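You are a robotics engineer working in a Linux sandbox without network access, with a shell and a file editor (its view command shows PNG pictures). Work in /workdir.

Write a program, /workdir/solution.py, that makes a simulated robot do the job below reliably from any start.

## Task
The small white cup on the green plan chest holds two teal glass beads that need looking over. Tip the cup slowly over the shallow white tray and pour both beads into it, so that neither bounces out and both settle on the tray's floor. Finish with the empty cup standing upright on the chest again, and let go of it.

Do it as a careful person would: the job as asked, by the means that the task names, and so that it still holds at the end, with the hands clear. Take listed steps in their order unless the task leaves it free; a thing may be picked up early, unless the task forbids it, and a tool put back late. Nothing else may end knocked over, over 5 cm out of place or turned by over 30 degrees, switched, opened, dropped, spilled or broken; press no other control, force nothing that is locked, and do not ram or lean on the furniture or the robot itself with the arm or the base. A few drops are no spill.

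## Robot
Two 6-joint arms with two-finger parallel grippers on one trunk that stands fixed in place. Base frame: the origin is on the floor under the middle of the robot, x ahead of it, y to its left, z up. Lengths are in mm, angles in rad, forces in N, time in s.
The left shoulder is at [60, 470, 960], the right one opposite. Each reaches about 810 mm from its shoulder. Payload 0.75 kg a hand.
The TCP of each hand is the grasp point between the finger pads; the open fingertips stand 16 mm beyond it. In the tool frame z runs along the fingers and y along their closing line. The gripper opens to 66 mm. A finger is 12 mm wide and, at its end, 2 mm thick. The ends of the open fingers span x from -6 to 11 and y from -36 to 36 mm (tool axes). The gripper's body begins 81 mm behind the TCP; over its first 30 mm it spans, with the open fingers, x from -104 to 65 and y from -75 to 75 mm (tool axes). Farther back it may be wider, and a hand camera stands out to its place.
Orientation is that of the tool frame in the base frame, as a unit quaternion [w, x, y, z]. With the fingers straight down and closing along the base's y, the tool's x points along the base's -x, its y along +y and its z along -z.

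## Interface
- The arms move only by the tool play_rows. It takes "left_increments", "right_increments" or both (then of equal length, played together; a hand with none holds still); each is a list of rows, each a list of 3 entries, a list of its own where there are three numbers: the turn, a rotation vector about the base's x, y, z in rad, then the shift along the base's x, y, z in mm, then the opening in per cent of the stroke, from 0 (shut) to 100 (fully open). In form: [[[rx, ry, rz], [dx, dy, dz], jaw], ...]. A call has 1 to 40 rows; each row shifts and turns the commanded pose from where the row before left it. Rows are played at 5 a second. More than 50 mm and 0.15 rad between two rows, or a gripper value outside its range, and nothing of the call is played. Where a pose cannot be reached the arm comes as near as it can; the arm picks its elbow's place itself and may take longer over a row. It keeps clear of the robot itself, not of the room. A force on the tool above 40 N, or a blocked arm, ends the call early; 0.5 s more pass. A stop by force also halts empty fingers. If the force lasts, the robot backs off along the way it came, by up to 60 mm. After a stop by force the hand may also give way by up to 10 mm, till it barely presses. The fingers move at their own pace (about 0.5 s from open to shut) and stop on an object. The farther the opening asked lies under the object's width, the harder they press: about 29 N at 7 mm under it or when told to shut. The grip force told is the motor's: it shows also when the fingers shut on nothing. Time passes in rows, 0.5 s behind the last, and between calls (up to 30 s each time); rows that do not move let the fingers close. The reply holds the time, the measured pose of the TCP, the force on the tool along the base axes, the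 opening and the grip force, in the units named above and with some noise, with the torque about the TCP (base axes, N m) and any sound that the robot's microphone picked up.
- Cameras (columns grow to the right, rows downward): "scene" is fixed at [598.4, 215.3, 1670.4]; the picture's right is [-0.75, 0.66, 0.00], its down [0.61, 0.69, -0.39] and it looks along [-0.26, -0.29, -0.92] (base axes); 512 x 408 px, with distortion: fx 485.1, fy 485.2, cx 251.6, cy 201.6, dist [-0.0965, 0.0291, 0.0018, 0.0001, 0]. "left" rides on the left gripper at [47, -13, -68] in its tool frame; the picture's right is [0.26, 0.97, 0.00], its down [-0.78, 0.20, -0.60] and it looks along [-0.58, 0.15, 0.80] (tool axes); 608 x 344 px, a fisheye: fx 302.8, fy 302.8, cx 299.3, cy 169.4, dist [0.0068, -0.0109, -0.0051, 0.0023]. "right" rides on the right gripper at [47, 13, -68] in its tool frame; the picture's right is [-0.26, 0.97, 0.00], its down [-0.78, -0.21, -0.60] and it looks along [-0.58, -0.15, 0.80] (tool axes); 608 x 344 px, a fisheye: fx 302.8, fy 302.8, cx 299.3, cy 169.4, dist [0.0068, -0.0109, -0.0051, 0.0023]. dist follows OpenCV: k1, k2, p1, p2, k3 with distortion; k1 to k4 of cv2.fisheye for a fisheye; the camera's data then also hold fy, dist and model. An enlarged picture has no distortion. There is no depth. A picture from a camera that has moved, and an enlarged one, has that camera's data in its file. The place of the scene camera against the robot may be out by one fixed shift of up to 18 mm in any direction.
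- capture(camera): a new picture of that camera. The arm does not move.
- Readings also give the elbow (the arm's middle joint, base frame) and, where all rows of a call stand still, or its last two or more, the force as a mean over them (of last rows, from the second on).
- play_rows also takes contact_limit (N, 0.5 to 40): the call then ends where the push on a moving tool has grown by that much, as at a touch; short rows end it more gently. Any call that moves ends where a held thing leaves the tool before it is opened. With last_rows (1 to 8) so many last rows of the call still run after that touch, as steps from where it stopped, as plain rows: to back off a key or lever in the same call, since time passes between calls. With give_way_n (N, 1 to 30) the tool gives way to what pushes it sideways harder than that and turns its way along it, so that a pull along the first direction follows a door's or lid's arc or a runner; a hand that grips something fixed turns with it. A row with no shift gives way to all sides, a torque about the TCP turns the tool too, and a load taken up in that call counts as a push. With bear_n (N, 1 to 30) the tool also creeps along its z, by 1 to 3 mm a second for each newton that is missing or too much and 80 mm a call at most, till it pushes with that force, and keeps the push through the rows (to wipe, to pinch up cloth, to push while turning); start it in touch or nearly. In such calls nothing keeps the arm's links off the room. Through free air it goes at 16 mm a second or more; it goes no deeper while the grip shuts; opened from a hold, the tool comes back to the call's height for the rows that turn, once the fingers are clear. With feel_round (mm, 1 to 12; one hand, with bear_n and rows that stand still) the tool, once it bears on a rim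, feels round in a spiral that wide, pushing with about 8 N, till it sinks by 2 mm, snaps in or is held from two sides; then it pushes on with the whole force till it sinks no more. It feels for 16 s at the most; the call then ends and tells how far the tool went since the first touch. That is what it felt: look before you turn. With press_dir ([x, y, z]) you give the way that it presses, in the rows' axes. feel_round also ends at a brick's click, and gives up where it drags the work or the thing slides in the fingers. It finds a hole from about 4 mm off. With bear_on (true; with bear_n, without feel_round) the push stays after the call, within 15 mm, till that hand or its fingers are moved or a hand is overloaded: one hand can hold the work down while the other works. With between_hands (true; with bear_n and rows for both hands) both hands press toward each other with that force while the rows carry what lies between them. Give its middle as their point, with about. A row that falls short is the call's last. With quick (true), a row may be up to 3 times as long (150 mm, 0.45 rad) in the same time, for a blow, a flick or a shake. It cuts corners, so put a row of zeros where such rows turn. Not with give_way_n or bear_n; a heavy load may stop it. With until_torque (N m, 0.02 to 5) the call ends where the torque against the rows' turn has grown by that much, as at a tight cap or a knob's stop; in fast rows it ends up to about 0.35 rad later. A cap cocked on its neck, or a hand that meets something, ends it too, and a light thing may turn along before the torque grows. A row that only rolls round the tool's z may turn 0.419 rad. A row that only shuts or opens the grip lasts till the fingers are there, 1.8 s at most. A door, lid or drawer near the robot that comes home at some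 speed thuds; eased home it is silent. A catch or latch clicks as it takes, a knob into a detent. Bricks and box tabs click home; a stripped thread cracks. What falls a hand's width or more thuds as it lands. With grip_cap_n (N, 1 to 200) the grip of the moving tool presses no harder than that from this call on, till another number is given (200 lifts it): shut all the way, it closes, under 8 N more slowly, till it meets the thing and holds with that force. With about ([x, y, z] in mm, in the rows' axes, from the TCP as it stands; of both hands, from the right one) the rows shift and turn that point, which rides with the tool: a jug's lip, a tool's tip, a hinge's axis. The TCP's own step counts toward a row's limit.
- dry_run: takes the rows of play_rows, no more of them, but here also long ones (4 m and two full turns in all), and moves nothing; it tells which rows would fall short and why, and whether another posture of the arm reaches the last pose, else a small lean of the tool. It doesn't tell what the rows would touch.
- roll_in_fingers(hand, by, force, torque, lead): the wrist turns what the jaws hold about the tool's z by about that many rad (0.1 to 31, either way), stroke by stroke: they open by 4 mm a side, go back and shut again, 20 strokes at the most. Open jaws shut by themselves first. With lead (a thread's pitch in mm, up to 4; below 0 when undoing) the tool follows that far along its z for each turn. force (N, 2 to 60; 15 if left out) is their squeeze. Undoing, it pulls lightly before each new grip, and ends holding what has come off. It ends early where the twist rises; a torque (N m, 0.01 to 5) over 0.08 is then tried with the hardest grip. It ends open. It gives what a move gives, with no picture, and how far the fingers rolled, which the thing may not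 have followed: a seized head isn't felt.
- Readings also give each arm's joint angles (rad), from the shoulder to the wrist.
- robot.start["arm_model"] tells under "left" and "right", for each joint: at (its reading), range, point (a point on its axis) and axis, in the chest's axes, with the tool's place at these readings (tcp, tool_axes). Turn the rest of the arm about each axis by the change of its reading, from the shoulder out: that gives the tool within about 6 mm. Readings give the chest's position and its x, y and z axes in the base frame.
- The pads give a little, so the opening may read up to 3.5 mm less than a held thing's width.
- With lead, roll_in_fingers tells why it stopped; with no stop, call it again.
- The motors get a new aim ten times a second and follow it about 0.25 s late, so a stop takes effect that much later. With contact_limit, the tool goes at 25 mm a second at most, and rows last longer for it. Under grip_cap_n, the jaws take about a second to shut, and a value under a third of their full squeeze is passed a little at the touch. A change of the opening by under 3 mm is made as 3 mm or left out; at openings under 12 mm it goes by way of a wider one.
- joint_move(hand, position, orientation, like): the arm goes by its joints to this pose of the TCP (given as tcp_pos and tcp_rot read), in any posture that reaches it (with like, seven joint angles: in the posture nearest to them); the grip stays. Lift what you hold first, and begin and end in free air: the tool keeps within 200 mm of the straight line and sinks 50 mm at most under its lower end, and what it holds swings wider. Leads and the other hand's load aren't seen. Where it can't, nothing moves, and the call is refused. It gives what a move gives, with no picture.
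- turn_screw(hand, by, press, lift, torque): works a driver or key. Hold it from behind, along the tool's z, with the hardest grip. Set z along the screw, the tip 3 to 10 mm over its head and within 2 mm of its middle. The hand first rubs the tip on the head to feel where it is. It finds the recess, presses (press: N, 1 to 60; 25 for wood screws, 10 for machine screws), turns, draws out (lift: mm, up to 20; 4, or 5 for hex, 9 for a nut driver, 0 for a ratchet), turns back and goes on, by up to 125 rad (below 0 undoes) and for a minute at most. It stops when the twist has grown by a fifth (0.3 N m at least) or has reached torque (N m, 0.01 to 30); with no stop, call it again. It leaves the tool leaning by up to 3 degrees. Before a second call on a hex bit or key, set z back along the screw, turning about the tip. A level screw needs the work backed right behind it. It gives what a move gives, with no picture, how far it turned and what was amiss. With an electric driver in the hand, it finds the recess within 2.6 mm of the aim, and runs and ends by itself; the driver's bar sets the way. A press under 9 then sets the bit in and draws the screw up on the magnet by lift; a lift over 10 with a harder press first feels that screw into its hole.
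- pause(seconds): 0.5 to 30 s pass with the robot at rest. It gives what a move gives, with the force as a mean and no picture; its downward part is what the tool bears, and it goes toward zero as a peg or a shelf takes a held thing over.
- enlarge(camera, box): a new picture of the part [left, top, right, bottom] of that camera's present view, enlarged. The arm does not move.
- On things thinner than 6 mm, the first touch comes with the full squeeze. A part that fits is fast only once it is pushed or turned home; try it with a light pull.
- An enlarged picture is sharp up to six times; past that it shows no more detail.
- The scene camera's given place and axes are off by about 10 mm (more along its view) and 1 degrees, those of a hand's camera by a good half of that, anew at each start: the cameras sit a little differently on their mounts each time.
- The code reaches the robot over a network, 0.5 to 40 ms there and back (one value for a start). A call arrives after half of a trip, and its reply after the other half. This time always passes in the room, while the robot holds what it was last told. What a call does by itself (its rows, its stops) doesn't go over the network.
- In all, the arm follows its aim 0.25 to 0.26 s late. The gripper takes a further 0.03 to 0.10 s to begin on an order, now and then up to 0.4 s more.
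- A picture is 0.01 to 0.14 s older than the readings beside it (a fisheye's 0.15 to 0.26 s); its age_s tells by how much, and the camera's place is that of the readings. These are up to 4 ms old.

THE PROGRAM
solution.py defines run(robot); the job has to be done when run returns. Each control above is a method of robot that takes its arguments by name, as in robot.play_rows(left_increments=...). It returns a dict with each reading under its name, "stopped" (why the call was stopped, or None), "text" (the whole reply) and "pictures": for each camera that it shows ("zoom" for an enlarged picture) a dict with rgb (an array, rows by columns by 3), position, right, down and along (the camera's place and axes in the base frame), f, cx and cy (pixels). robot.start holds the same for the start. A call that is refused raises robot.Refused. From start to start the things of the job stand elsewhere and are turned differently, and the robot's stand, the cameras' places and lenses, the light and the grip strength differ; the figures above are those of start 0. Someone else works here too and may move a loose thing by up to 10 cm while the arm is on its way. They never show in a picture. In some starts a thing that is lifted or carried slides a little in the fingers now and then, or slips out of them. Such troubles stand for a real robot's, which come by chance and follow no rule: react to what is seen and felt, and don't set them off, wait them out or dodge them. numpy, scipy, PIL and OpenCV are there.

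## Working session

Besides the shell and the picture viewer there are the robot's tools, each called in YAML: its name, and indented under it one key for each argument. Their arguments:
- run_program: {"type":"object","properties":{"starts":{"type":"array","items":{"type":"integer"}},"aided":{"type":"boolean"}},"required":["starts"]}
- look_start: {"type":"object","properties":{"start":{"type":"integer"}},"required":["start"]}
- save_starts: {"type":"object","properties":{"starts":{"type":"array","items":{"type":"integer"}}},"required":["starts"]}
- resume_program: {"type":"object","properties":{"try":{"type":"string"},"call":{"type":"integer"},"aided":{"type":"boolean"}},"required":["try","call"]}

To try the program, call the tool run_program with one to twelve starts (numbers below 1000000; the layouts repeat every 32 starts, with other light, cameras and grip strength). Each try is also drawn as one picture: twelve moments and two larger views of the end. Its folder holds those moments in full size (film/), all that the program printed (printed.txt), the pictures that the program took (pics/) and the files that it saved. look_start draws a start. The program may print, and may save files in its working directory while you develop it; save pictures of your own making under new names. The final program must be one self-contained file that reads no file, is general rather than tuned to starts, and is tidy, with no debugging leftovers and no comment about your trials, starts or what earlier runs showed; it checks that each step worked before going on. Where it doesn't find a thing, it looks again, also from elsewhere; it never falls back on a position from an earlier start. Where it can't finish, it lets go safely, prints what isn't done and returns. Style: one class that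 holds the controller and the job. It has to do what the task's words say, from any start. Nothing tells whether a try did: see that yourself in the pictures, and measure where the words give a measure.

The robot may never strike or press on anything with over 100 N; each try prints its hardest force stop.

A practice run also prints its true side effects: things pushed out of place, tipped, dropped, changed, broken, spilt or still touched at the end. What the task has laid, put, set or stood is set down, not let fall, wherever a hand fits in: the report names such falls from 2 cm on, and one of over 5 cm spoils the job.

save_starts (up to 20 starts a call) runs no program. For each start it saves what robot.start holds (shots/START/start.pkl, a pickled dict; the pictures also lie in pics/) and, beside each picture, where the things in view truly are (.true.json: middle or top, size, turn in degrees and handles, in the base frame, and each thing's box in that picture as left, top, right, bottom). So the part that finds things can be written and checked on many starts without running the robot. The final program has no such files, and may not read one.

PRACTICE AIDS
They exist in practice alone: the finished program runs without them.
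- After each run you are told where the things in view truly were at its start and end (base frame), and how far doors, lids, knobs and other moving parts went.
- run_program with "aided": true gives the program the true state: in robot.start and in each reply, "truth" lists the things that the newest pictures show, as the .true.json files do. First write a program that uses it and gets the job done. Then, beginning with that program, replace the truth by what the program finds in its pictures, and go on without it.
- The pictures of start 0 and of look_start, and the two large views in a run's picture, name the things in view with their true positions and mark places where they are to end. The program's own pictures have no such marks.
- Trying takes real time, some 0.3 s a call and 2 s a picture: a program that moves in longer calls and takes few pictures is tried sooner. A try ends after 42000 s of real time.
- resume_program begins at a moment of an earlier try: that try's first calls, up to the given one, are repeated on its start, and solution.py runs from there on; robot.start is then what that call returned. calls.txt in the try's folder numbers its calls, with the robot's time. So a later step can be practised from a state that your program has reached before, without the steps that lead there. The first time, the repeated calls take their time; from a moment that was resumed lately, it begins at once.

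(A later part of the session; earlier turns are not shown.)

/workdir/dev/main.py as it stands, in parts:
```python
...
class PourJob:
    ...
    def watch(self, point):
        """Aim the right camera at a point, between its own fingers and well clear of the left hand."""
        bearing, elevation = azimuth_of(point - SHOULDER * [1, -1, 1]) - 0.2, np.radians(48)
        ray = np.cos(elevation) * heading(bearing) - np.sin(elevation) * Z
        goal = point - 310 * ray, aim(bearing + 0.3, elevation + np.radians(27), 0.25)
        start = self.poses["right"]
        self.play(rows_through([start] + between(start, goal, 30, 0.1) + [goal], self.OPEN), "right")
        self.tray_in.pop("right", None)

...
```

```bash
            return toned(cam)
        pose, sure = self.poses[camera], camera == "left" and self.eye_quality > 0
        if sure:
            cam = dict(cam, position=cam["position"] - pose[1].apply(self.eye_error))
        rings = [[placed(pose, finger_ring(side, self.widths[camera], back)) for back in range(0, 72, 6)] for side in (-1, 1)]
        hidden = cover(cam, [np.vstack(pair) for finger in rings for pair in zip(finger, finger[1:])])
        size = 2 * int(cam["f"] / (80 if sure else 25)) + 1
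        return toned(cam, cv2.dilate(hidden, np.ones((size, size), np.uint8)))

    def picture(self, camera):
        return self.robot.capture(camera=camera)["pictures"][camera]

    def close_up(self, camera, cam, point, radius):
        """A new picture of what lies within `radius` mm of a point, no finer than edges are sharp."""
        height, width = cam["rgb"].shape[:2]
        half = np.clip(radius * pixels_per_mm(cam, point), 20, height / 2 - 1)
        centre = np.clip(project(cam, point), half, [width - half, height - half])
        box = np.r_[centre - half, centre + half].astype(int).tolist()
        zoom = self.robot.enlarge(camera=camera, box=box)["pictures"]["zoom"]
        k = min(2.2 / pixels_per_mm(zoom, point), 1.0)
        zoom = dict(zoom, rgb=cv2.resize(zoom["rgb"], None, fx=k, fy=k, interpolation=cv2.INTER_AREA),
                    cx=(zoom["cx"] + 0.5) * k - 0.5, cy=(zoom["cy"] + 0.5) * k - 0.5, f=zoom["f"] * k, fy=zoom["f"] * k)
        return self.prepare(camera, zoom)

    def track(self, camera, cam, body, guesses, reach, wobble=0.08):
        """The quality and pose of the best fit of the cup or the tray near one of the guesses."""
        middle = placed(guesses[0], -25 * Z)
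        zoom = self.close_up(camera, cam, middle, (55 if body is CUP else 150) + reach)
        depth = max(reach, np.linalg.norm(middle - cam["position"]) / 15)
        best = fit(zoom, [body], guesses[0], 3, wobble)
        for guess in guesses:
            if best[0] < 0.9:
                found = fit(zoom, [body], scan(zoom, [body], guess, reach, depth), 4 if body is CUP else 8, wobble)
                best = found if found[0] > best[0] + 0.03 else best
        return best

    def find(self, camera, body, heights, guess=None, reach=15, enough=0.75):
        """The pose of the standing cup or the tray in a camera's terms: near a guess, else anywhere; or None."""
        cam = self.picture(camera)
        wobble = 0.02 if camera == "scene" else 0.08
        if guess is not None:
            quality, pose = self.track(camera, cam, body, [guess], reach, wobble)
            if quality >= enough:
                return pose
        for guess in sightings(self.prepare(camera, cam), body, heights):
            quality, pose = self.track(camera, cam, body, [guess], 12, wobble if body is CUP else [wobble, wobble, 0.1])
            if quality >= enough and tilt_of(pose[1]).magnitude() < 0.25:
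                return pose
        return None

    def calibrate(self):
        """Measure how the left camera sits on its mount, from the open fingertips in its picture."""
        cam, tips = toned(self.picture("left")), fingertips(self.widths["left"])
        quality, pose = fit(cam, tips, scan(cam, tips, self.pose, 18, 18), 2.5, 0.01)
        if quality > self.eye_quality:
            self.eye_quality, self.eye_error = quality, placed(inverse(self.pose), pose[0])

    def look_round(self):
        """Find the cup and the tray roughly: with the scene camera, else with the hands' from several places."""
        self.cup = self.tray = None
        for view in (None, (550, 100), (450, -50), (650, 250)):
            if view is not None:
                point = np.r_[view, 920.0]
                self.look_from(point, azimuth_of(point - SHOULDER))
            for camera in ("scene", "left", "right"):
                if self.cup is None:
                    self.cup = self.find(camera, CUP, range(720, 940, 50), enough=0.85)
                if self.tray is None:
                    heights = range(720, 940, 30) if self.cup is None else self.cup[0][2] + np.array([-35, -14, 7])
                    self.tray = self.tray_in[camera] = self.find(camera, TRAY, heights)
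                if self.cup is not None and self.tray is not None:
                    self.tray = self.tray[0], tilt_of(self.tray[1]).inv() * self.tray[1]
                    return
        raise Setback("the cup does not stand in view" if self.cup is None else "the tray is not in view")

    def register(self, cup):
        """Place the tray in the left arm's terms, from a picture that shows it with the cup whose pose is `cup`.

        Returns how far the cup is truly tipped.
        """
        for camera in ("right", "scene"):
            heights = self.tray[0][2] + np.arange(-45, 46, 18)
            tray = self.find(camera, TRAY, heights, self.tray_in.get(camera), enough=0.55)
            if tray is None:
                continue
            self.tray_in[camera] = tray
            level = tilt_of(tray[1]).inv()
            expected = tray[0] + level.inv().apply(cup[0] - self.tray[0]), level.inv() * cup[1]
            cam = self.picture(camera)
            for guess in (expected, (cup[0], expected[1])):
                quality, seen = self.track(camera, cam, CUP, [guess], 50)
                if quality >= 0.6:
                    self.tray = cup[0] + level.apply(tray[0] - seen[0]), level * tray[1]
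                    return tilt_of(level * seen[1]).magnitude()
        raise Setback("the cup and the tray are not to be seen together")

    def check_hold(self):
        """Make sure that the cup is in the fingers, and measure how it sits there."""
        if self.widths["left"] < 2.5:
            raise Setback("the cup is not in the fingers")
        slid = [chain((8 * Z, Rot.from_rotvec(angle * Y)), (self.held[0] - 8 * Z, self.held[1])) for angle in (0, 0.2, -0.2)]
        quality, cup = self.track("left", self.picture("left"), CUP, [chain(self.pose, held) for held in slid], 14, 0.15)
        if quality >= 0.6:
            self.held = chain(inverse(self.pose), cup)

    def count_beads(self, camera):
        """How many beads this camera sees on the tray's floor."""
        tray = self.find(camera, TRAY, self.tray[0][2] + np.arange(-45, 46, 18), self.tray_in.get(camera), enough=0.55)
        if tray is None:
            return 0
        zoom = self.close_up(camera, self.picture(camera), placed(tray, -25 * Z), 160)
        floor = np.vstack([tray_ring(2 * TRAY_WALL, z) for z in (TRAY_WALL - TRAY_HEIGHT, 20 - TRAY_HEIGHT)])
        return teal_spots(zoom, placed(tray, floor), placed(tray, -40 * Z))

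    # ---- the steps

    def choose_pinch(self):
        """The pinch, in the cup's frame, that strains the arm least and keeps the hand off the tray."""
        bearing, points = azimuth_of(self.cup[0] - SHOULDER), hand_points(36)

        def cost(option):
            pose = chain(self.cup, rim_pinch(bearing + np.radians(option[0]), np.radians(option[1])))
            upright = chain((self.cup[0], LEVEL), chain(inverse(self.cup), pose))
            return (strain(pose) + 2 * max(shortfall(self.tray, placed(upright, points), 10), 0)
                    + 0.6 * abs(option[1] - 46) + 0.1 * abs(option[0] - 8))

        offset, slant = min(((offset, slant) for offset in range(-4, 41, 4) for slant in range(30, 59, 2)), key=cost)
        return rim_pinch(bearing + np.radians(offset), np.radians(slant))

    def beside_cup(self, pinch, over, back):
        """The pinch drawn back along the tool's axes. The arm's true tilt, which the cup shows, is allowed for."""
        place, turn = chain(chain(self.cup, pinch), (np.array([-over, 0.0, -back]), LEVEL))
        return self.pose[0] + self.cup[1].inv().apply(place - self.pose[0]), turn

    def see_cup(self, reach, enough):
        cup = self.find("left", CUP, self.cup[0][2] + np.array([-20, 0, 20]), self.cup, reach, enough)
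        if cup is None:
            raise Setback("the cup is not where it was")
        shift, self.cup = np.linalg.norm(cup[0] - self.cup[0]), (cup[0], tilt_of(cup[1]))
        return shift

    def pick_up(self):
        self.look_round()
        self.watch(self.tray[0] + 30 * Z)
        self.look_from(self.cup[0], azimuth_of(self.cup[0] - SHOULDER))
        if self.eye_quality < 0.9:
            self.calibrate()
        self.see_cup(50, 0.8)
        self.register(self.cup)
        pinch = self.choose_pinch()
        self.jaw = self.ASTRIDE
        self.move(self.beside_cup(pinch, 20, 62))
        for _ in range(3):
            if self.see_cup(30, 0.65) < 6:
                break
            self.move(self.beside_cup(pinch, 14, 50), shift=10)
        else:
            raise Setback("the cup does not keep its place")
        goal = self.beside_cup(pinch, 0, 0)
        self.move(self.beside_cup(pinch, 11, 20), shift=8)
        self.move(goal, shift=5)
        if np.linalg.norm(goal[0] - self.pose[0]) > 2:
            self.move(goal, shift=5)
        if np.linalg.norm(goal[0] - self.pose[0]) > 5:
            raise Setback("the fingers did not get astride the wall")
        self.wait(6, self.SHUT)
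        if not 2.5 < self.widths["left"] < 20:
            raise Setback("the fingers did not catch the wall")
        self.grasp, self.held = self.pose, inverse(pinch)
        self.home = chain(self.pose, self.held)[0], self.cup[1]
        self.move(raised(self.grasp, 20), shift=5)
        self.way_back = [raised(self.grasp, 80)]
        self.move(self.way_back[0], shift=12)
        self.check_hold()

    def pour_poses(self, tilt):
        """Poses that roll the cup from the hover to this tilt, each as low as the hand and the cup clear the tray.

        The hand points in over the wall that faces the arm, so that its body hangs outside the tray.
        """
        bearing = azimuth_of(self.tray[0] - SHOULDER)
        walls = [(self.tray[1].apply(sign * axis), half) for axis, half in zip((X, Y), TRAY_HALF) for sign in (-1, 1)]
        inward, half = max(walls, key=lambda wall: wall[0] @ heading(bearing + 0.15))
        place = self.tray[0] + (68 - half) * inward + 5 * np.cross(Z, inward)
        axis = self.held[1].apply(Z)
        dip, last = np.arccos(-axis[2]) + np.pi / 2 - tilt, -azimuth_of(axis) % (2 * np.pi)
        azimuth = min(azimuth_of(inward) + np.radians(np.arange(0, 36, 2)), key=lambda a: strain((place + 70 * Z, aim(a, dip))))
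        points = np.vstack([hand_points(self.widths["left"]), placed(self.held, CUP["rings"].reshape(-1, 3))])
        poses = [(place, aim(azimuth, dip, roll)) for roll in np.linspace(self.HOVER_ROLL, last, 16)]
        return [raised(pose, shortfall(self.tray, placed(pose, points), 12)) for pose in poses]

    def carry_over_tray(self):
        place, turn = self.pour_poses(np.radians(130))[0]
        place = np.r_[place[:2], self.home[0][2] + 85]
        turns = [Rot.from_rotvec(angle * Z) * self.grasp[1] for angle in np.radians(np.arange(-40, 41, 4))]
        upright = min(turns, key=lambda option: strain((place, option)) + (option * turn.inv()).magnitude())
        for pose in ((place, upright), (place, turn)):
            self.way_back.append(pose)
            self.move(pose, shift=15, spin=0.07)

    def pour(self):
        self.carry_over_tray()
        for tilt in np.radians([130, 145]):
            self.check_hold()
            self.register(chain(self.pose, self.held))
            poses = self.pour_poses(tilt)
            self.move(poses[0], shift=8, spin=0.05)
            self.move(*poses[1:], shift=8, spin=0.045)
            self.wait(6)
            self.move(*poses[-2::-1], self.way_back[-1], shift=15, spin=0.12)
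            if self.count_beads("right") >= BEADS or self.count_beads("scene") >= BEADS:
                self.emptied = True
                return

    def retrace(self):
        while self.way_back:
            self.move(self.way_back[-1], shift=15)
            self.way_back.pop()

    def set_down(self):
        self.retrace()
        self.check_hold()
        turn = swing((self.grasp[1] * self.held[1]).apply(Z), self.home[1].apply(Z)) * self.grasp[1]
        rest = self.home[0] - turn.apply(self.held[0]), turn
        self.move(raised(rest, 12), shift=10)
        sag = self.sag.copy()
        for depth in (8, 16, 24):
            self.move(raised(rest, -depth), shift=2.5)
            if self.pose[0][2] > rest[0][2] - depth + 5:
                break
        self.sag = sag
        self.cup = chain(self.pose, self.held)[0], self.home[1]
        self.let_go()
        self.see_cup(15, 0.65)

    def let_go(self):
        self.wait(4, self.ASTRIDE)
        self.held = None
        self.move(*[chain(self.pose, (np.array([-over, 0.0, -back]), LEVEL)) for over, back in ((13, 18), (18, 56))], shift=6)

    def run(self):
        self.pick_up()
        self.pour()
        self.set_down()
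        self.look_from(self.cup[0], azimuth_of(self.cup[0] - SHOULDER))
        print("emptied", self.emptied)


def run(robot):
    PourJob(robot).run()
E
cat > dev/debug.py <<'E'


import pickle, io, contextlib, traceback, sys, time
np.set_printoptions(precision=1, suppress=True, linewidth=160)
LOG = []
def small(c): return {k: v for k, v in c.items() if k not in ('tones', 'slopes')} | ({'mask': np.isnan(c['tones'][..., 0])} if 'tones' in c else {})
def caller():
    f = sys._getframe(2); n = []
    while f and f.f_code.co_name != 'run': n.append(f.f_code.co_name); f = f.f_back
    return '<'.join(x for x in n if x not in ('find', 'track', 'play'))
class Dbg(PourJob):
    def read(s, r):
        super().read(r); s.reply = r
        for l in r['text'].split('\n'):
            if l.startswith('heard'): print('   ', l)
        if r['stopped']: print('   STOP', r['stopped'], r['left_force'], r['left_joint angles'])
    def move(s, *g, **k):
        super().move(*g, **k); g = g[-1]
        print('  mv t%.0f' % s.reply['clock'], caller(), g[0].round(), 'err', s.pose[0] - g[0], 'F %.0f' % np.linalg.norm(s.reply['left_force']), 'w', s.widths['left'], 'q', np.degrees(joints_for(s.pose))[2:].round())
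    def close_up(s, camera, *a):
        s.zoom = super().close_up(camera, *a); s.zcam = camera; return s.zoom
    def picture(s, camera):
        r = s.robot.capture(camera=camera); s.raw = r['pictures'][camera]
        if 'truth' in r: s.truth = r['truth']; print('     truth', [(t['name'][:4], t['centre'], t['tilt']) for t in r['truth'] if t['name'] in ('glazed cup', 'barrel bead', 'developing tray')]) if camera != 'left' else 0
        return s.raw
    def track(s, camera, cam, body, guesses, *a):
        q, p = super().track(camera, cam, body, guesses, *a); name = 'cup' if body is CUP else 'tray'
        print('#%d' % len(LOG), caller(), camera, name, 'q %.2f' % q, p[0].round(), 'd', p[0] - guesses[0][0], 'ang %.1f' % np.degrees(swing(p[1].apply(Z), guesses[0][1].apply(Z)).magnitude()))
        LOG.append(dict(tag=caller(), camera=camera, body=name, c=small(s.zoom), raw=s.raw, fit=p, q=q, guesses=guesses, args=a, pose=s.pose, held=s.held)); return q, p
    def calibrate(s): super().calibrate(); print('cal %.2f' % s.eye_quality, s.eye_error)
    def register(s, cup):
        old = s.tray; t = super().register(cup); print('reg', s.tray[0].round(), 'd', s.tray[0] - old[0], 'yaw %.0f' % np.degrees(s.tray[1].as_rotvec()[2])); return t
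    def check_hold(s):
        t = super().check_hold(); print('held', s.held[0], 57.3 * s.held[1].apply(Z)); return t
    def count_beads(s, camera):
        n = super().count_beads(camera); print('#%d beads' % len(LOG), camera, n); LOG.append(dict(tag='beads', camera=camera, c=small(s.zoom), n=n, tray=s.tray_in.get(camera))); return n
def run(robot):
    buf = io.StringIO()
    with contextlib.redirect_stdout(buf):
        try: Dbg(robot).run()
        except Exception: print(traceback.format_exc())
    open('out.txt', 'w').write(buf.getvalue()); pickle.dump(LOG, open('log.pkl', 'wb'))
E
cat > dev/show.py <<'E'
import sys,pickle; exec(open('/workdir/dev/main.py').read())
np.set_printoptions(precision=1,suppress=True,linewidth=160)
def tile(d,size=300,crop=True,raw=False):
    c=d['raw'] if raw else d['c']; rgb=(255*(c['rgb']/255.)**.75).astype(np.uint8); H,W=rgb.shape[:2]
    if 'mask' in c: rgb[c['mask'],2]+=np.minimum(255-rgb[c['mask'],2],50)
    uv=drawn(c,[CUP if d['body']=='cup' else TRAY],d['fit'])[1] if 'fit' in d else np.zeros((0,2))
    w=uv[(uv[:,0]>0)&(uv[:,0]<W)&(uv[:,1]>0)&(uv[:,1]<H)]
    if len(w)<5 or not crop: w=np.array([[W*.1,H*.1],[W*.9,H*.9]])
    m=(w.max(0)+w.min(0))/2; z=size/2/((w.max(0)-w.min(0)).max()/2*1.25)
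    M=np.array([[z,0,size/2-z*m[0]],[0,z,size/2-z*m[1]]]); im=cv2.warpAffine(rgb,M,(size,size),flags=cv2.INTER_CUBIC)
    for u in uv[::1 if d.get('body')=='cup' else 3]:
        q=M@np.r_[u,1]
        if abs(q).max()<5000: cv2.circle(im,(int(round(q[0])),int(round(q[1]))),1,(255,0,0),-1)
    cv2.putText(im,'%s %s'%(d.get('id',''),'%.2f'%d['q'] if 'q' in d else d.get('n','')),(3,14),0,.5,(255,255,0),1); return im
def sheet(t,cols=5,f='/workdir/dev/m.png'):
    t=t+[0*t[0]]*(-len(t)%cols); cv2.imwrite(f,np.vstack([np.hstack(t[i:i+cols]) for i in range(0,len(t),cols)])[...,::-1])
def load(r):
    import glob; f=glob.glob('/workdir/runs/%s/log.pkl'%r.replace('_','_start'))[0]; L=pickle.load(open(f,'rb'))
    for i,d in enumerate(L): d['id']='%s#%d'%(r,i)
    return L
if __name__=='__main__':
    T=[]
    for a in sys.argv[1:]:
        r,_,ids=a.partition(':'); L=load(r)
        for i in (ids.split(',') if ids else map(str,range(len(L)))): T.append(tile(L[int(i.rstrip('fr'))],crop=i[-1] not in 'fr',raw=i[-1]=='r'))
    sheet(T)
E
cat dev/main.py dev/debug.py > solution.py; python - <<'E'
import pickle
exec(open('/workdir/dev/main.py').read()); np.set_printoptions(precision=2,suppress=True)
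# check the watcher's aim: where does the point fall in the right picture?
d=pickle.load(open('/workdir/shots/0/start.pkl','rb')); j=PourJob(type('R',(),dict(start=d))); c=d['pictures']['right']
mount=chain(inverse(j.poses['right']),(np.array(c['position']),Rot.from_matrix(np.c_[c['right'],c['down'],c['along']])))
print('tips',[project(c,placed(j.poses['right'],[4,y,16])) for y in(-33,33)])
for P in ([503,-88,856],[499,11,856],[429,-102,856]):
  for da,ro in((.3,.25),(0,0),(.2,0),(.4,.4),(.5,.3)):
    P=np.array(P,float); b=azimuth_of(P-SHOULDER*[1,-1,1])-.2; e=np.radians(48); ray=np.cos(e)*heading(b)-np.sin(e)*Z; g=P-310*ray,aim(b+da,e+np.radians(27),ro)
    p,R=chain(g,mount); m=R.as_matrix(); cc=dict(c,position=p,right=m[:,0],down=m[:,1],along=m[:,2]); tray=(P-30*Z,Rot.from_rotvec(np.pi/4*Z)); uv=project(cc,placed(tray,TRAY['mouth']))
    print(da,ro,g[0],'D',round(np.linalg.norm(placed(g,-HAND*Z)-SHOULDER*[1,-1,1])),project(cc,P),uv.min(0),uv.max(0),'cup',project(cc,placed(tray,[180,-20,0])))
E
```

```text
tips [array([204.02, 151.83]), array([398.81, 107.11])]
0.3 0.25 [ 322.13 -189.55 1086.37] D 461 [308.06 133.15] [214.24  32.94] [377.96 177.37] cup [338.25 188.06]
0 0 [ 322.13 -189.55 1086.37] D 463 [327.73 126.38] [233.64  25.87] [398.82 170.12] cup [358.95 181.35]
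0.2 0 [ 322.13 -189.55 1086.37] D 461 [296.11 131.14] [208.63  33.99] [364.03 172.74] cup [317.06 189.33]
0.4 0.4 [ 322.13 -189.55 1086.37] D 461 [309.55 136.04] [213.78  35.15] [379.7  181.29] cup [343.06 189.43]
0.5 0.3 [ 322.13 -189.55 1086.37] D 462 [282.34 138.95] [193.02  40.73] [350.07 182.01] cup [305.22 196.61]
0.3 0.25 [ 331.52 -111.38 1086.37] D 510 [308.06 133.15] [217.93  34.82] [372.73 177.07] cup [326.83 191.32]
0 0 [ 331.52 -111.38 1086.37] D 512 [327.73 126.38] [237.16  27.68] [393.55 169.75] cup [347.47 184.45]
0.2 0 [ 331.52 -111.38 1086.37] D 511 [296.11 131.14] [213.55  37.47] [358.03 171.42] cup [305.31 191.02]
0.4 0.4 [ 331.52 -111.38 1086.37] D 511 [309.55 136.04] [217.    36.39] [374.79 181.41] cup [331.83 193.34]
0.5 0.3 [ 331.52 -111.38 1086.37] D 511 [282.34 138.95] [197.76  43.79] [344.29 181.04] cup [293.56 198.91]
0.3 0.25 [ 255.95 -216.38 1086.37] D 417 [308.06 133.15] [216.29  33.92] [374.87 177.26] cup [331.35 190.13]
0 0 [ 255.95 -216.38 1086.37] D 419 [327.73 126.38] [235.59  26.81] [395.7  169.96] cup [352.01 183.33]
0.2 0 [ 255.95 -216.38 1086.37] D 418 [296.11 131.14] [211.44  35.99] [360.44 172.01] cup [309.95 190.45]
0.4 0.4 [ 255.95 -216.38 1086.37] D 417 [309.55 136.04] [215.58  35.75] [376.77 181.43] cup [336.28 191.9 ]
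0.5 0.3 [ 255.95 -216.38 1086.37] D 418 [282.34 138.95] [195.72  42.44] [346.6  181.49] cup [298.17 198.1 ]
```

```bash
cd /workdir; sed -i 's/aim(bearing + 0.3, elevation + np.radians(27), 0.25)/aim(bearing + 0.15, elevation + np.radians(27))/' dev/main.py; cat dev/main.py dev/debug.py > solution.py; python dev/mock.py 5 2>&1 | tail -2; cut -c1-170 /tmp/out.txt | tail -12
```

```text
5 min [ 18.5   4.1   0.   63.7  -1.3  84.  -10.5] max [ 51.6  17.8   0.   75.9   1.8 106.8  49.4]
    try: Dbg(robot).run()
         ~~~~~~~~~~~~~~^^
  File "/workdir/solution.py", line 720, in run
    self.pick_up()
    ~~~~~~~~~~~~^^
  File "/workdir/solution.py", line 621, in pick_up
    self.look_round()
    ~~~~~~~~~~~~~~~^^
  File "/workdir/solution.py", line 552, in look_round
    raise Setback("the cup does not stand in view" if self.cup is None else "the tray is not in view")
<run_path>.Setback: the tray is not in view
```

run_program:
  starts: [32,43]
  aided: true

```text
start 32: the program ran to its end; ended at 80 s after 65 calls; force stops 0; side effects: none; picture: runs/012_start32/film.png
truly, at the start (base frame, mm): glazed cup middle [629.0, 35.0, 808.0], turned 45.0 degrees; developing tray middle [503.0, -88.0, 801.0], turned -134.0 degrees; barrel bead middle [636.0, 42.0, 787.0], turned 45.0 degrees; barrel bead middle [623.0, 29.0, 787.0], turned 45.0 degrees; light box power switch middle [439.0, -283.0, 789.0], turned to -0.0 degrees (shut 0.0, open 50.0)
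truly, at the end (base frame, mm): glazed cup middle [633.0, 36.0, 808.0], turned 58.0 degrees; developing tray middle [503.0, -88.0, 801.0], turned -134.0 degrees; barrel bead middle [517.0, 22.0, 787.0], turned -30.0 degrees; barrel bead middle [541.0, -2.0, 785.0], turned -13.0 degrees; light box power switch middle [439.0, -283.0, 789.0], turned to -0.0 degrees (shut 0.0, open 50.0); record player speed dial middle [806.0, 63.0, 857.0], turned to 0.0 degrees (shut 0.0, open 60.0); tracing sheet middle [608.0, -297.0, 812.0], turned 45.0 degrees; plan chest prints drawer middle [743.0, -8.0, 702.0], slid to 0.0 (shut 0.0, open 403.0); light box middle [608.0, -297.0, 793.0], turned -135.0 degrees
truly, parts that move: light box power switch turns from 0 (shut) to 50 (open) degrees: -0 at the start, -0 to -0 on the way, -0 at the end; record player speed dial turns from 0 (shut) to 60 (open) degrees: 0 at the start, 0 to 0 on the way, 0 at the end; plan chest prints drawer slides from 0 (shut) to 403 (open) mm: 0 at the start, 0 to 0 on the way, 0 at the end; plan chest postcards drawer slides from 0 (shut) to 403 (open) mm: 0 at the start, 0 to 0 on the way, 0 at the end; record player cue lever turns from 0 (shut) to 50 (open) degrees: 0 at the start, 0 to 0 on the way, 0 at the end; record player tone arm turns from 0 (shut) to 32 (open) degrees: 0 at the start, 0 to 0 on the way, 0 at the end; record player platter turns from 0 (shut) to 360 (open) degrees: 0 at the start, 0 to 0 on the way, 0 at the end; plan chest paintings drawer slides from 0 (shut) to 403 (open) mm: 0 at the start, 0 to 0 on the way, 0 at the end

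start 43: the program ran to its end; ended at 87 s after 57 calls; force stops 0; side effects: none; picture: runs/012_start43/film.png
truly, at the start (base frame, mm): glazed cup middle [629.0, 106.0, 808.0], turned 45.0 degrees; developing tray middle [474.0, -31.0, 801.0], turned -135.0 degrees; barrel bead middle [636.0, 112.0, 787.0], turned 45.0 degrees; barrel bead middle [623.0, 100.0, 787.0], turned 45.0 degrees; light box power switch middle [439.0, -213.0, 789.0], turned to -0.0 degrees (shut 0.0, open 50.0)
truly, at the end (base frame, mm): glazed cup middle [632.0, 104.0, 808.0], turned 62.0 degrees; developing tray middle [474.0, -31.0, 801.0], turned -135.0 degrees; barrel bead middle [459.0, 59.0, 785.0], turned -3.0 degrees; barrel bead middle [473.0, 67.0, 785.0], turned 96.0 degrees; light box power switch middle [439.0, -213.0, 789.0], turned to -0.0 degrees (shut 0.0, open 50.0); record player speed dial middle [806.0, 134.0, 857.0], turned to 0.0 degrees (shut 0.0, open 60.0); plan chest prints drawer middle [743.0, 63.0, 702.0], slid to 0.0 (shut 0.0, open 403.0); tracing sheet middle [608.0, -226.0, 812.0], turned 45.0 degrees; light box middle [608.0, -226.0, 793.0], turned -135.0 degrees
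truly, parts that move: light box power switch turns from 0 (shut) to 50 (open) degrees: -0 at the start, -0 to -0 on the way, -0 at the end; record player speed dial turns from 0 (shut) to 60 (open) degrees: 0 at the start, 0 to 0 on the way, 0 at the end; plan chest prints drawer slides from 0 (shut) to 403 (open) mm: 0 at the start, 0 to 0 on the way, 0 at the end; plan chest postcards drawer slides from 0 (shut) to 403 (open) mm: 0 at the start, 0 to 0 on the way, 0 at the end; record player cue lever turns from 0 (shut) to 50 (open) degrees: 0 at the start, 0 to 0 on the way, 0 at the end; record player tone arm turns from 0 (shut) to 32 (open) degrees: 0 at the start, 0 to 0 on the way, 0 at the end; record player platter turns from 0 (shut) to 360 (open) degrees: 0 at the start, 0 to 0 on the way, 0 at the end; plan chest paintings drawer slides from 0 (shut) to 403 (open) mm: 0 at the start, 0 to 0 on the way, 0 at the end
```

```bash
cd /workdir; cut -c1-190 runs/012_start32/out.txt; echo; cut -c1-190 runs/012_start43/out.txt | grep -v '^  mv' 
```

```text
     truth [('glaz', [629.0, 35.0, 808.0], 0), ('deve', [503.0, -88.0, 801.0], 0), ('barr', [636.0, 42.0, 787.0], 0), ('barr', [623.0, 29.0, 787.0], 0)]
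#0 look_round<pick_up scene cup q 1.00 [628.  48. 831.] d [-6.6  5.1 61.1] ang 0.5
     truth [('glaz', [629.0, 35.0, 808.0], 0), ('deve', [503.0, -88.0, 801.0], 0), ('barr', [636.0, 42.0, 787.0], 0), ('barr', [623.0, 29.0, 787.0], 0)]
#1 look_round<pick_up scene tray q 0.89 [505. -77. 812.] d [ -0.5  -6.5 -25.8] ang 1.0
  mv t7 look_from<pick_up [497. 156. 981.] err [-0.2  0.1  5.6] F 24 w 65.9 q [ 61.   3.  79. -11.]
cal 0.98 [-6.1  4.1  0.1]
#2 see_cup<pick_up left cup q 1.00 [624.  48. 833.] d [-4.1  0.1  2.1] ang 3.0
     truth [('glaz', [629.0, 35.0, 808.0], 0), ('deve', [503.0, -88.0, 801.0], 0), ('barr', [636.0, 42.0, 787.0], 0), ('barr', [623.0, 29.0, 787.0], 0)]
#3 register<register<pick_up right tray q 0.54 [474. -95. 851.] d [ 4.3  0.3 -6.4] ang 2.0
#4 register<register<pick_up right tray q 0.54 [ 588. -337.  797.] d [ 3.3 -2.1 -5.9] ang 1.1
#5 register<register<pick_up right tray q 0.36 [582.  -5. 761.] d [ 4.6  2.4 -6.2] ang 2.0
#6 register<register<pick_up right tray q 0.39 [ 494. -109.  771.] d [-0.5 -1.1  4.1] ang 3.6
     truth [('glaz', [629.0, 35.0, 808.0], 0), ('deve', [503.0, -88.0, 801.0], 0), ('barr', [636.0, 42.0, 787.0], 0), ('barr', [623.0, 29.0, 787.0], 0)]
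#7 register<register<pick_up scene tray q 0.86 [505. -76. 813.] d [0.1 0.1 0.7] ang 0.3
     truth [('glaz', [629.0, 35.0, 808.0], 0), ('deve', [503.0, -88.0, 801.0], 0), ('barr', [636.0, 42.0, 787.0], 0), ('barr', [623.0, 29.0, 787.0], 0)]
#8 register<register<pick_up scene cup q 1.00 [629.  47. 830.] d [ 4.3 -0.2 -6.8] ang 3.0
reg [500. -76. 819.] d [-4.3  0.4  6.8] yaw 46
  mv t13 pick_up [613.  74. 896.] err [-1.9 -0.8  0.7] F 23 w 34.0 q [ 65. -32.  28.  28.]
#9 see_cup<pick_up left cup q 0.85 [636.  45. 834.] d [11.5 -3.1  1.3] ang 1.2
  mv t15 pick_up [624.  71. 879.] err [-1.8 -1.1  0.5] F 22 w 34.0 q [ 62. -35.  26.  31.]
#10 see_cup<pick_up left cup q 0.77 [636.  45. 835.] d [ 0.4 -0.   1. ] ang 0.8
  mv t17 pick_up [645.  65. 859.] err [-0.7  0.2 -0.7] F 30 w 34.0 q [ 52. -30.  28.  26.]
  mv t19 pick_up [655.  65. 838.] err [-0.6  0.7  1.6] F 28 w 34.0 q [ 48. -29.  28.  24.]
  mv t22 pick_up [655.  65. 860.] err [ -0.7   0.7 -10. ] F 11 w 7.4 q [ 46. -26.  31.  21.]
  mv t24 pick_up [655.  65. 920.] err [ 1.7  1.3 -2.6] F 10 w 7.4 q [ 42. -22.  39.  16.]
#11 check_hold<check_hold<pick_up left cup q 0.91 [645.  44. 915.] d [ 4.2 -1.2 -1.4] ang 4.5
held [ -1.1 -24.9  -1.6] [-40.   12.8 -38.9]
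  mv t28 carry_over_tray<pour [491. -61. 924.] err [ 0.2 -0.6  0.8] F 26 w 7.4 q [64. -5. 25. -6.]
  mv t32 carry_over_tray<pour [491. -61. 924.] err [-4.9 -5.5  4.9] F 7 w 7.4 q [  83. -158.   31.   83.]
#12 check_hold<check_hold<pour left cup q 0.88 [479. -68. 903.] d [ 0.  -0.9 -1.5] ang 0.9
held [ -1.5 -26.3  -0.8] [-39.7  12.1 -39.5]
     truth [('glaz', [495.0, -65.0, 876.0], 64), ('deve', [503.0, -88.0, 801.0], 0), ('barr', [502.0, -75.0, 857.0], 114), ('barr', [503.0, -60.0, 854.0], 93)]
#13 register<register<pour right tray q 0.37 [ 542. -334.  833.] d [  9.3 -18.9 -13.5] ang 2.1
#14 register<register<pour right tray q 0.75 [488. -78. 836.] d [ 10.8  11.6 -10. ] ang 0.4
     truth [('glaz', [495.0, -64.0, 874.0], 64), ('deve', [503.0, -88.0, 801.0], 0), ('barr', [502.0, -74.0, 856.0], 113), ('barr', [503.0, -59.0, 852.0], 93)]
#15 register<register<pour right cup q 0.61 [450. -57. 898.] d [-16.4  12.7 -22.3] ang 4.4
reg [517. -89. 841.] d [ 16.5 -12.7  22.2] yaw 49
  mv t38 pour [507. -74. 906.] err [-2.1 -0.5 -0.3] F 20 w 7.4 q [  77. -156.   32.   81.]
  mv t52 pour [507. -74. 907.] err [ 1.8  2.4 -1.5] F 13 w 7.4 q [  76. -153.   33.  -39.]
  mv t60 pour [491. -61. 924.] err [-0.1 -1.9 -0. ] F 24 w 7.4 q [  83. -157.   33.   82.]
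     truth [('glaz', [500.0, -62.0, 872.0], 64), ('deve', [503.0, -88.0, 801.0], 0), ('barr', [517.0, 22.0, 787.0], 90), ('barr', [541.0, -2.0, 785.0], 0)]
#16 count_beads<count_beads<pour right tray q 0.75 [488. -78. 836.] d [ 0.   0.5 -0.2] ang 0.1
     truth [('glaz', [500.0, -62.0, 872.0], 64), ('deve', [503.0, -88.0, 801.0], 0), ('barr', [517.0, 22.0, 787.0], 90), ('barr', [541.0, -2.0, 785.0], 0)]
#17 beads right 1
     truth [('glaz', [500.0, -62.0, 872.0], 64), ('deve', [503.0, -88.0, 801.0], 0), ('barr', [517.0, 22.0, 787.0], 90), ('barr', [541.0, -2.0, 785.0], 0)]
#18 count_beads<count_beads<pour scene tray q 0.84 [505. -77. 813.] d [-0.1 -0.2 -0.4] ang 0.1
     truth [('glaz', [500.0, -62.0, 872.0], 64), ('deve', [503.0, -88.0, 801.0], 0), ('barr', [517.0, 22.0, 787.0], 90), ('barr', [541.0, -2.0, 785.0], 0)]
#19 beads scene 2
  mv t62 retrace<set_down [491. -61. 924.] err [-0.3 -1.   1. ] F 24 w 7.4 q [  83. -156.   33.   81.]
  mv t65 retrace<set_down [491. -61. 924.] err [-7.5  1.3 -9. ] F 19 w 7.8 q [64. -3. 27. -8.]
  mv t69 retrace<set_down [655.  65. 920.] err [-0.4  1.1 -1.9] F 29 w 7.4 q [ 43. -22.  38.  16.]
#20 check_hold<check_hold<set_down left cup q 0.93 [643.  44. 915.] d [0.4 1.4 0. ] ang 1.1
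held [ -1.1 -25.   -0.9] [-39.9  13.1 -39. ]
  mv t71 set_down [651.  66. 855.] err [ 0.1  1.9 -0.8] F 29 w 7.4 q [ 43. -25.  38.  18.]
  mv t73 set_down [651.  66. 835.] err [ 0.6 -1.2  5.1] F 13 w 7.4 q [ 43. -26.  35.  20.]
  mv t78 let_go<set_down [624.  68. 891.] err [ 1.1 -0.8  0.1] F 33 w 34.4 q [ 54. -29.  36.  24.]
#21 see_cup<set_down left cup q 0.84 [637.  45. 835.] d [-1.9  2.1 -0.3] ang 0.6
  mv t80 look_from [506. 153. 985.] err [ 0.8 -0.4  5. ] F 10 w 65.5 q [ 55.   2.  82. -10.]
emptied True

     truth [('glaz', [629.0, 106.0, 808.0], 0), ('deve', [474.0, -31.0, 801.0], 0), ('barr', [636.0, 112.0, 787.0], 0), ('barr', [623.0, 100.0, 787.0], 0)]
#0 look_round<pick_up scene cup q 0.99 [622.  99. 849.] d [24.5  8.6 78.9] ang 0.9
     truth [('glaz', [629.0, 106.0, 808.0], 0), ('deve', [474.0, -31.0, 801.0], 0), ('barr', [636.0, 112.0, 787.0], 0), ('barr', [623.0, 100.0, 787.0], 0)]
#1 look_round<pick_up scene tray q 0.94 [464. -35. 837.] d [ -8.2  -2.5 -19. ] ang 0.8
cal 0.98 [ 2.2  1.9 -8.6]
#2 see_cup<pick_up left cup q 0.98 [635. 114. 843.] d [13.3 15.2 -6. ] ang 3.1
     truth [('glaz', [629.0, 106.0, 808.0], 0), ('deve', [474.0, -31.0, 801.0], 0), ('barr', [636.0, 112.0, 787.0], 0), ('barr', [623.0, 100.0, 787.0], 0)]
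#3 register<register<pick_up right tray q 0.47 [478. -72. 819.] d [-9.8  5.8  9. ] ang 3.7
#4 register<register<pick_up right tray q 0.79 [501. -45. 825.] d [ 0.6  5.4 -3.1] ang 3.7
     truth [('glaz', [629.0, 106.0, 808.0], 0), ('deve', [474.0, -31.0, 801.0], 0), ('barr', [636.0, 112.0, 787.0], 0), ('barr', [623.0, 100.0, 787.0], 0)]
#5 register<register<pick_up right cup q 0.89 [655.  93. 839.] d [-16.4 -11.7   8.7] ang 2.4
reg [480. -23. 828.] d [16.  12.1 -8.8] yaw 45
#6 see_cup<pick_up left cup q 0.69 [626.  95. 843.] d [ -9.3 -18.6  -0.1] ang 1.6
#7 see_cup<pick_up left cup q 0.69 [626.  95. 843.] d [-0.  -0.4 -0.3] ang 1.0
#8 check_hold<check_hold<pick_up left cup q 0.75 [631.  93. 916.] d [ 5.7 -1.5 -2.5] ang 7.0
held [ -1.6 -25.3  -0.8] [-35.2  11.6 -43.7]
#9 check_hold<check_hold<pour left cup q 0.72 [467. -11. 901.] d [-1.4 -1.4 -0.4] ang 1.6
held [ -3.5 -26.1  -1.1] [-36.5  11.5 -42.7]
     truth [('glaz', [513.0, 6.0, 891.0], 72), ('deve', [474.0, -31.0, 801.0], 0), ('barr', [529.0, 19.0, 879.0], 73), ('barr', [527.0, 6.0, 871.0], 73)]
#10 register<register<pour right tray q 0.63 [501. -45. 825.] d [ 0.  -0.3  0.3] ang 0.1
     truth [('glaz', [513.0, 6.0, 891.0], 72), ('deve', [474.0, -31.0, 801.0], 0), ('barr', [529.0, 19.0, 879.0], 73), ('barr', [527.0, 6.0, 871.0], 73)]
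#11 register<register<pour right cup q 0.64 [505.  -7. 900.] d [20.1 23.1  4.1] ang 2.3
reg [460. -46. 824.] d [-20.3 -22.9  -4.4] yaw 45
    heard: thud, thud
     truth [('glaz', [513.0, 5.0, 894.0], 73), ('deve', [474.0, -31.0, 801.0], 0), ('barr', [459.0, 59.0, 785.0], 180), ('barr', [473.0, 67.0, 785.0], 180)]
#12 count_beads<count_beads<pour right tray q 0.63 [501. -45. 825.] d [-0.  -0.1  0.2] ang 0.1
     truth [('glaz', [513.0, 5.0, 894.0], 73), ('deve', [474.0, -31.0, 801.0], 0), ('barr', [459.0, 59.0, 785.0], 180), ('barr', [473.0, 67.0, 785.0], 180)]
#13 beads right 2
#14 check_hold<check_hold<set_down left cup q 0.71 [631.  95. 920.] d [-0.4  0.9 -0.6] ang 0.9
held [ -2.5 -25.6  -1.2] [-35.7  11.6 -43.3]
#15 see_cup<set_down left cup q 0.86 [629.  96. 843.] d [ 3.1 -0.6  0.5] ang 0.8
emptied True
```

```bash
cd /workdir; python dev/show.py 012_32:3r,3,14,15,17,19,10,11,12,7 012_43:3r,4,5,10,11,13,6,8,9,14
```

```text
(no output)
```

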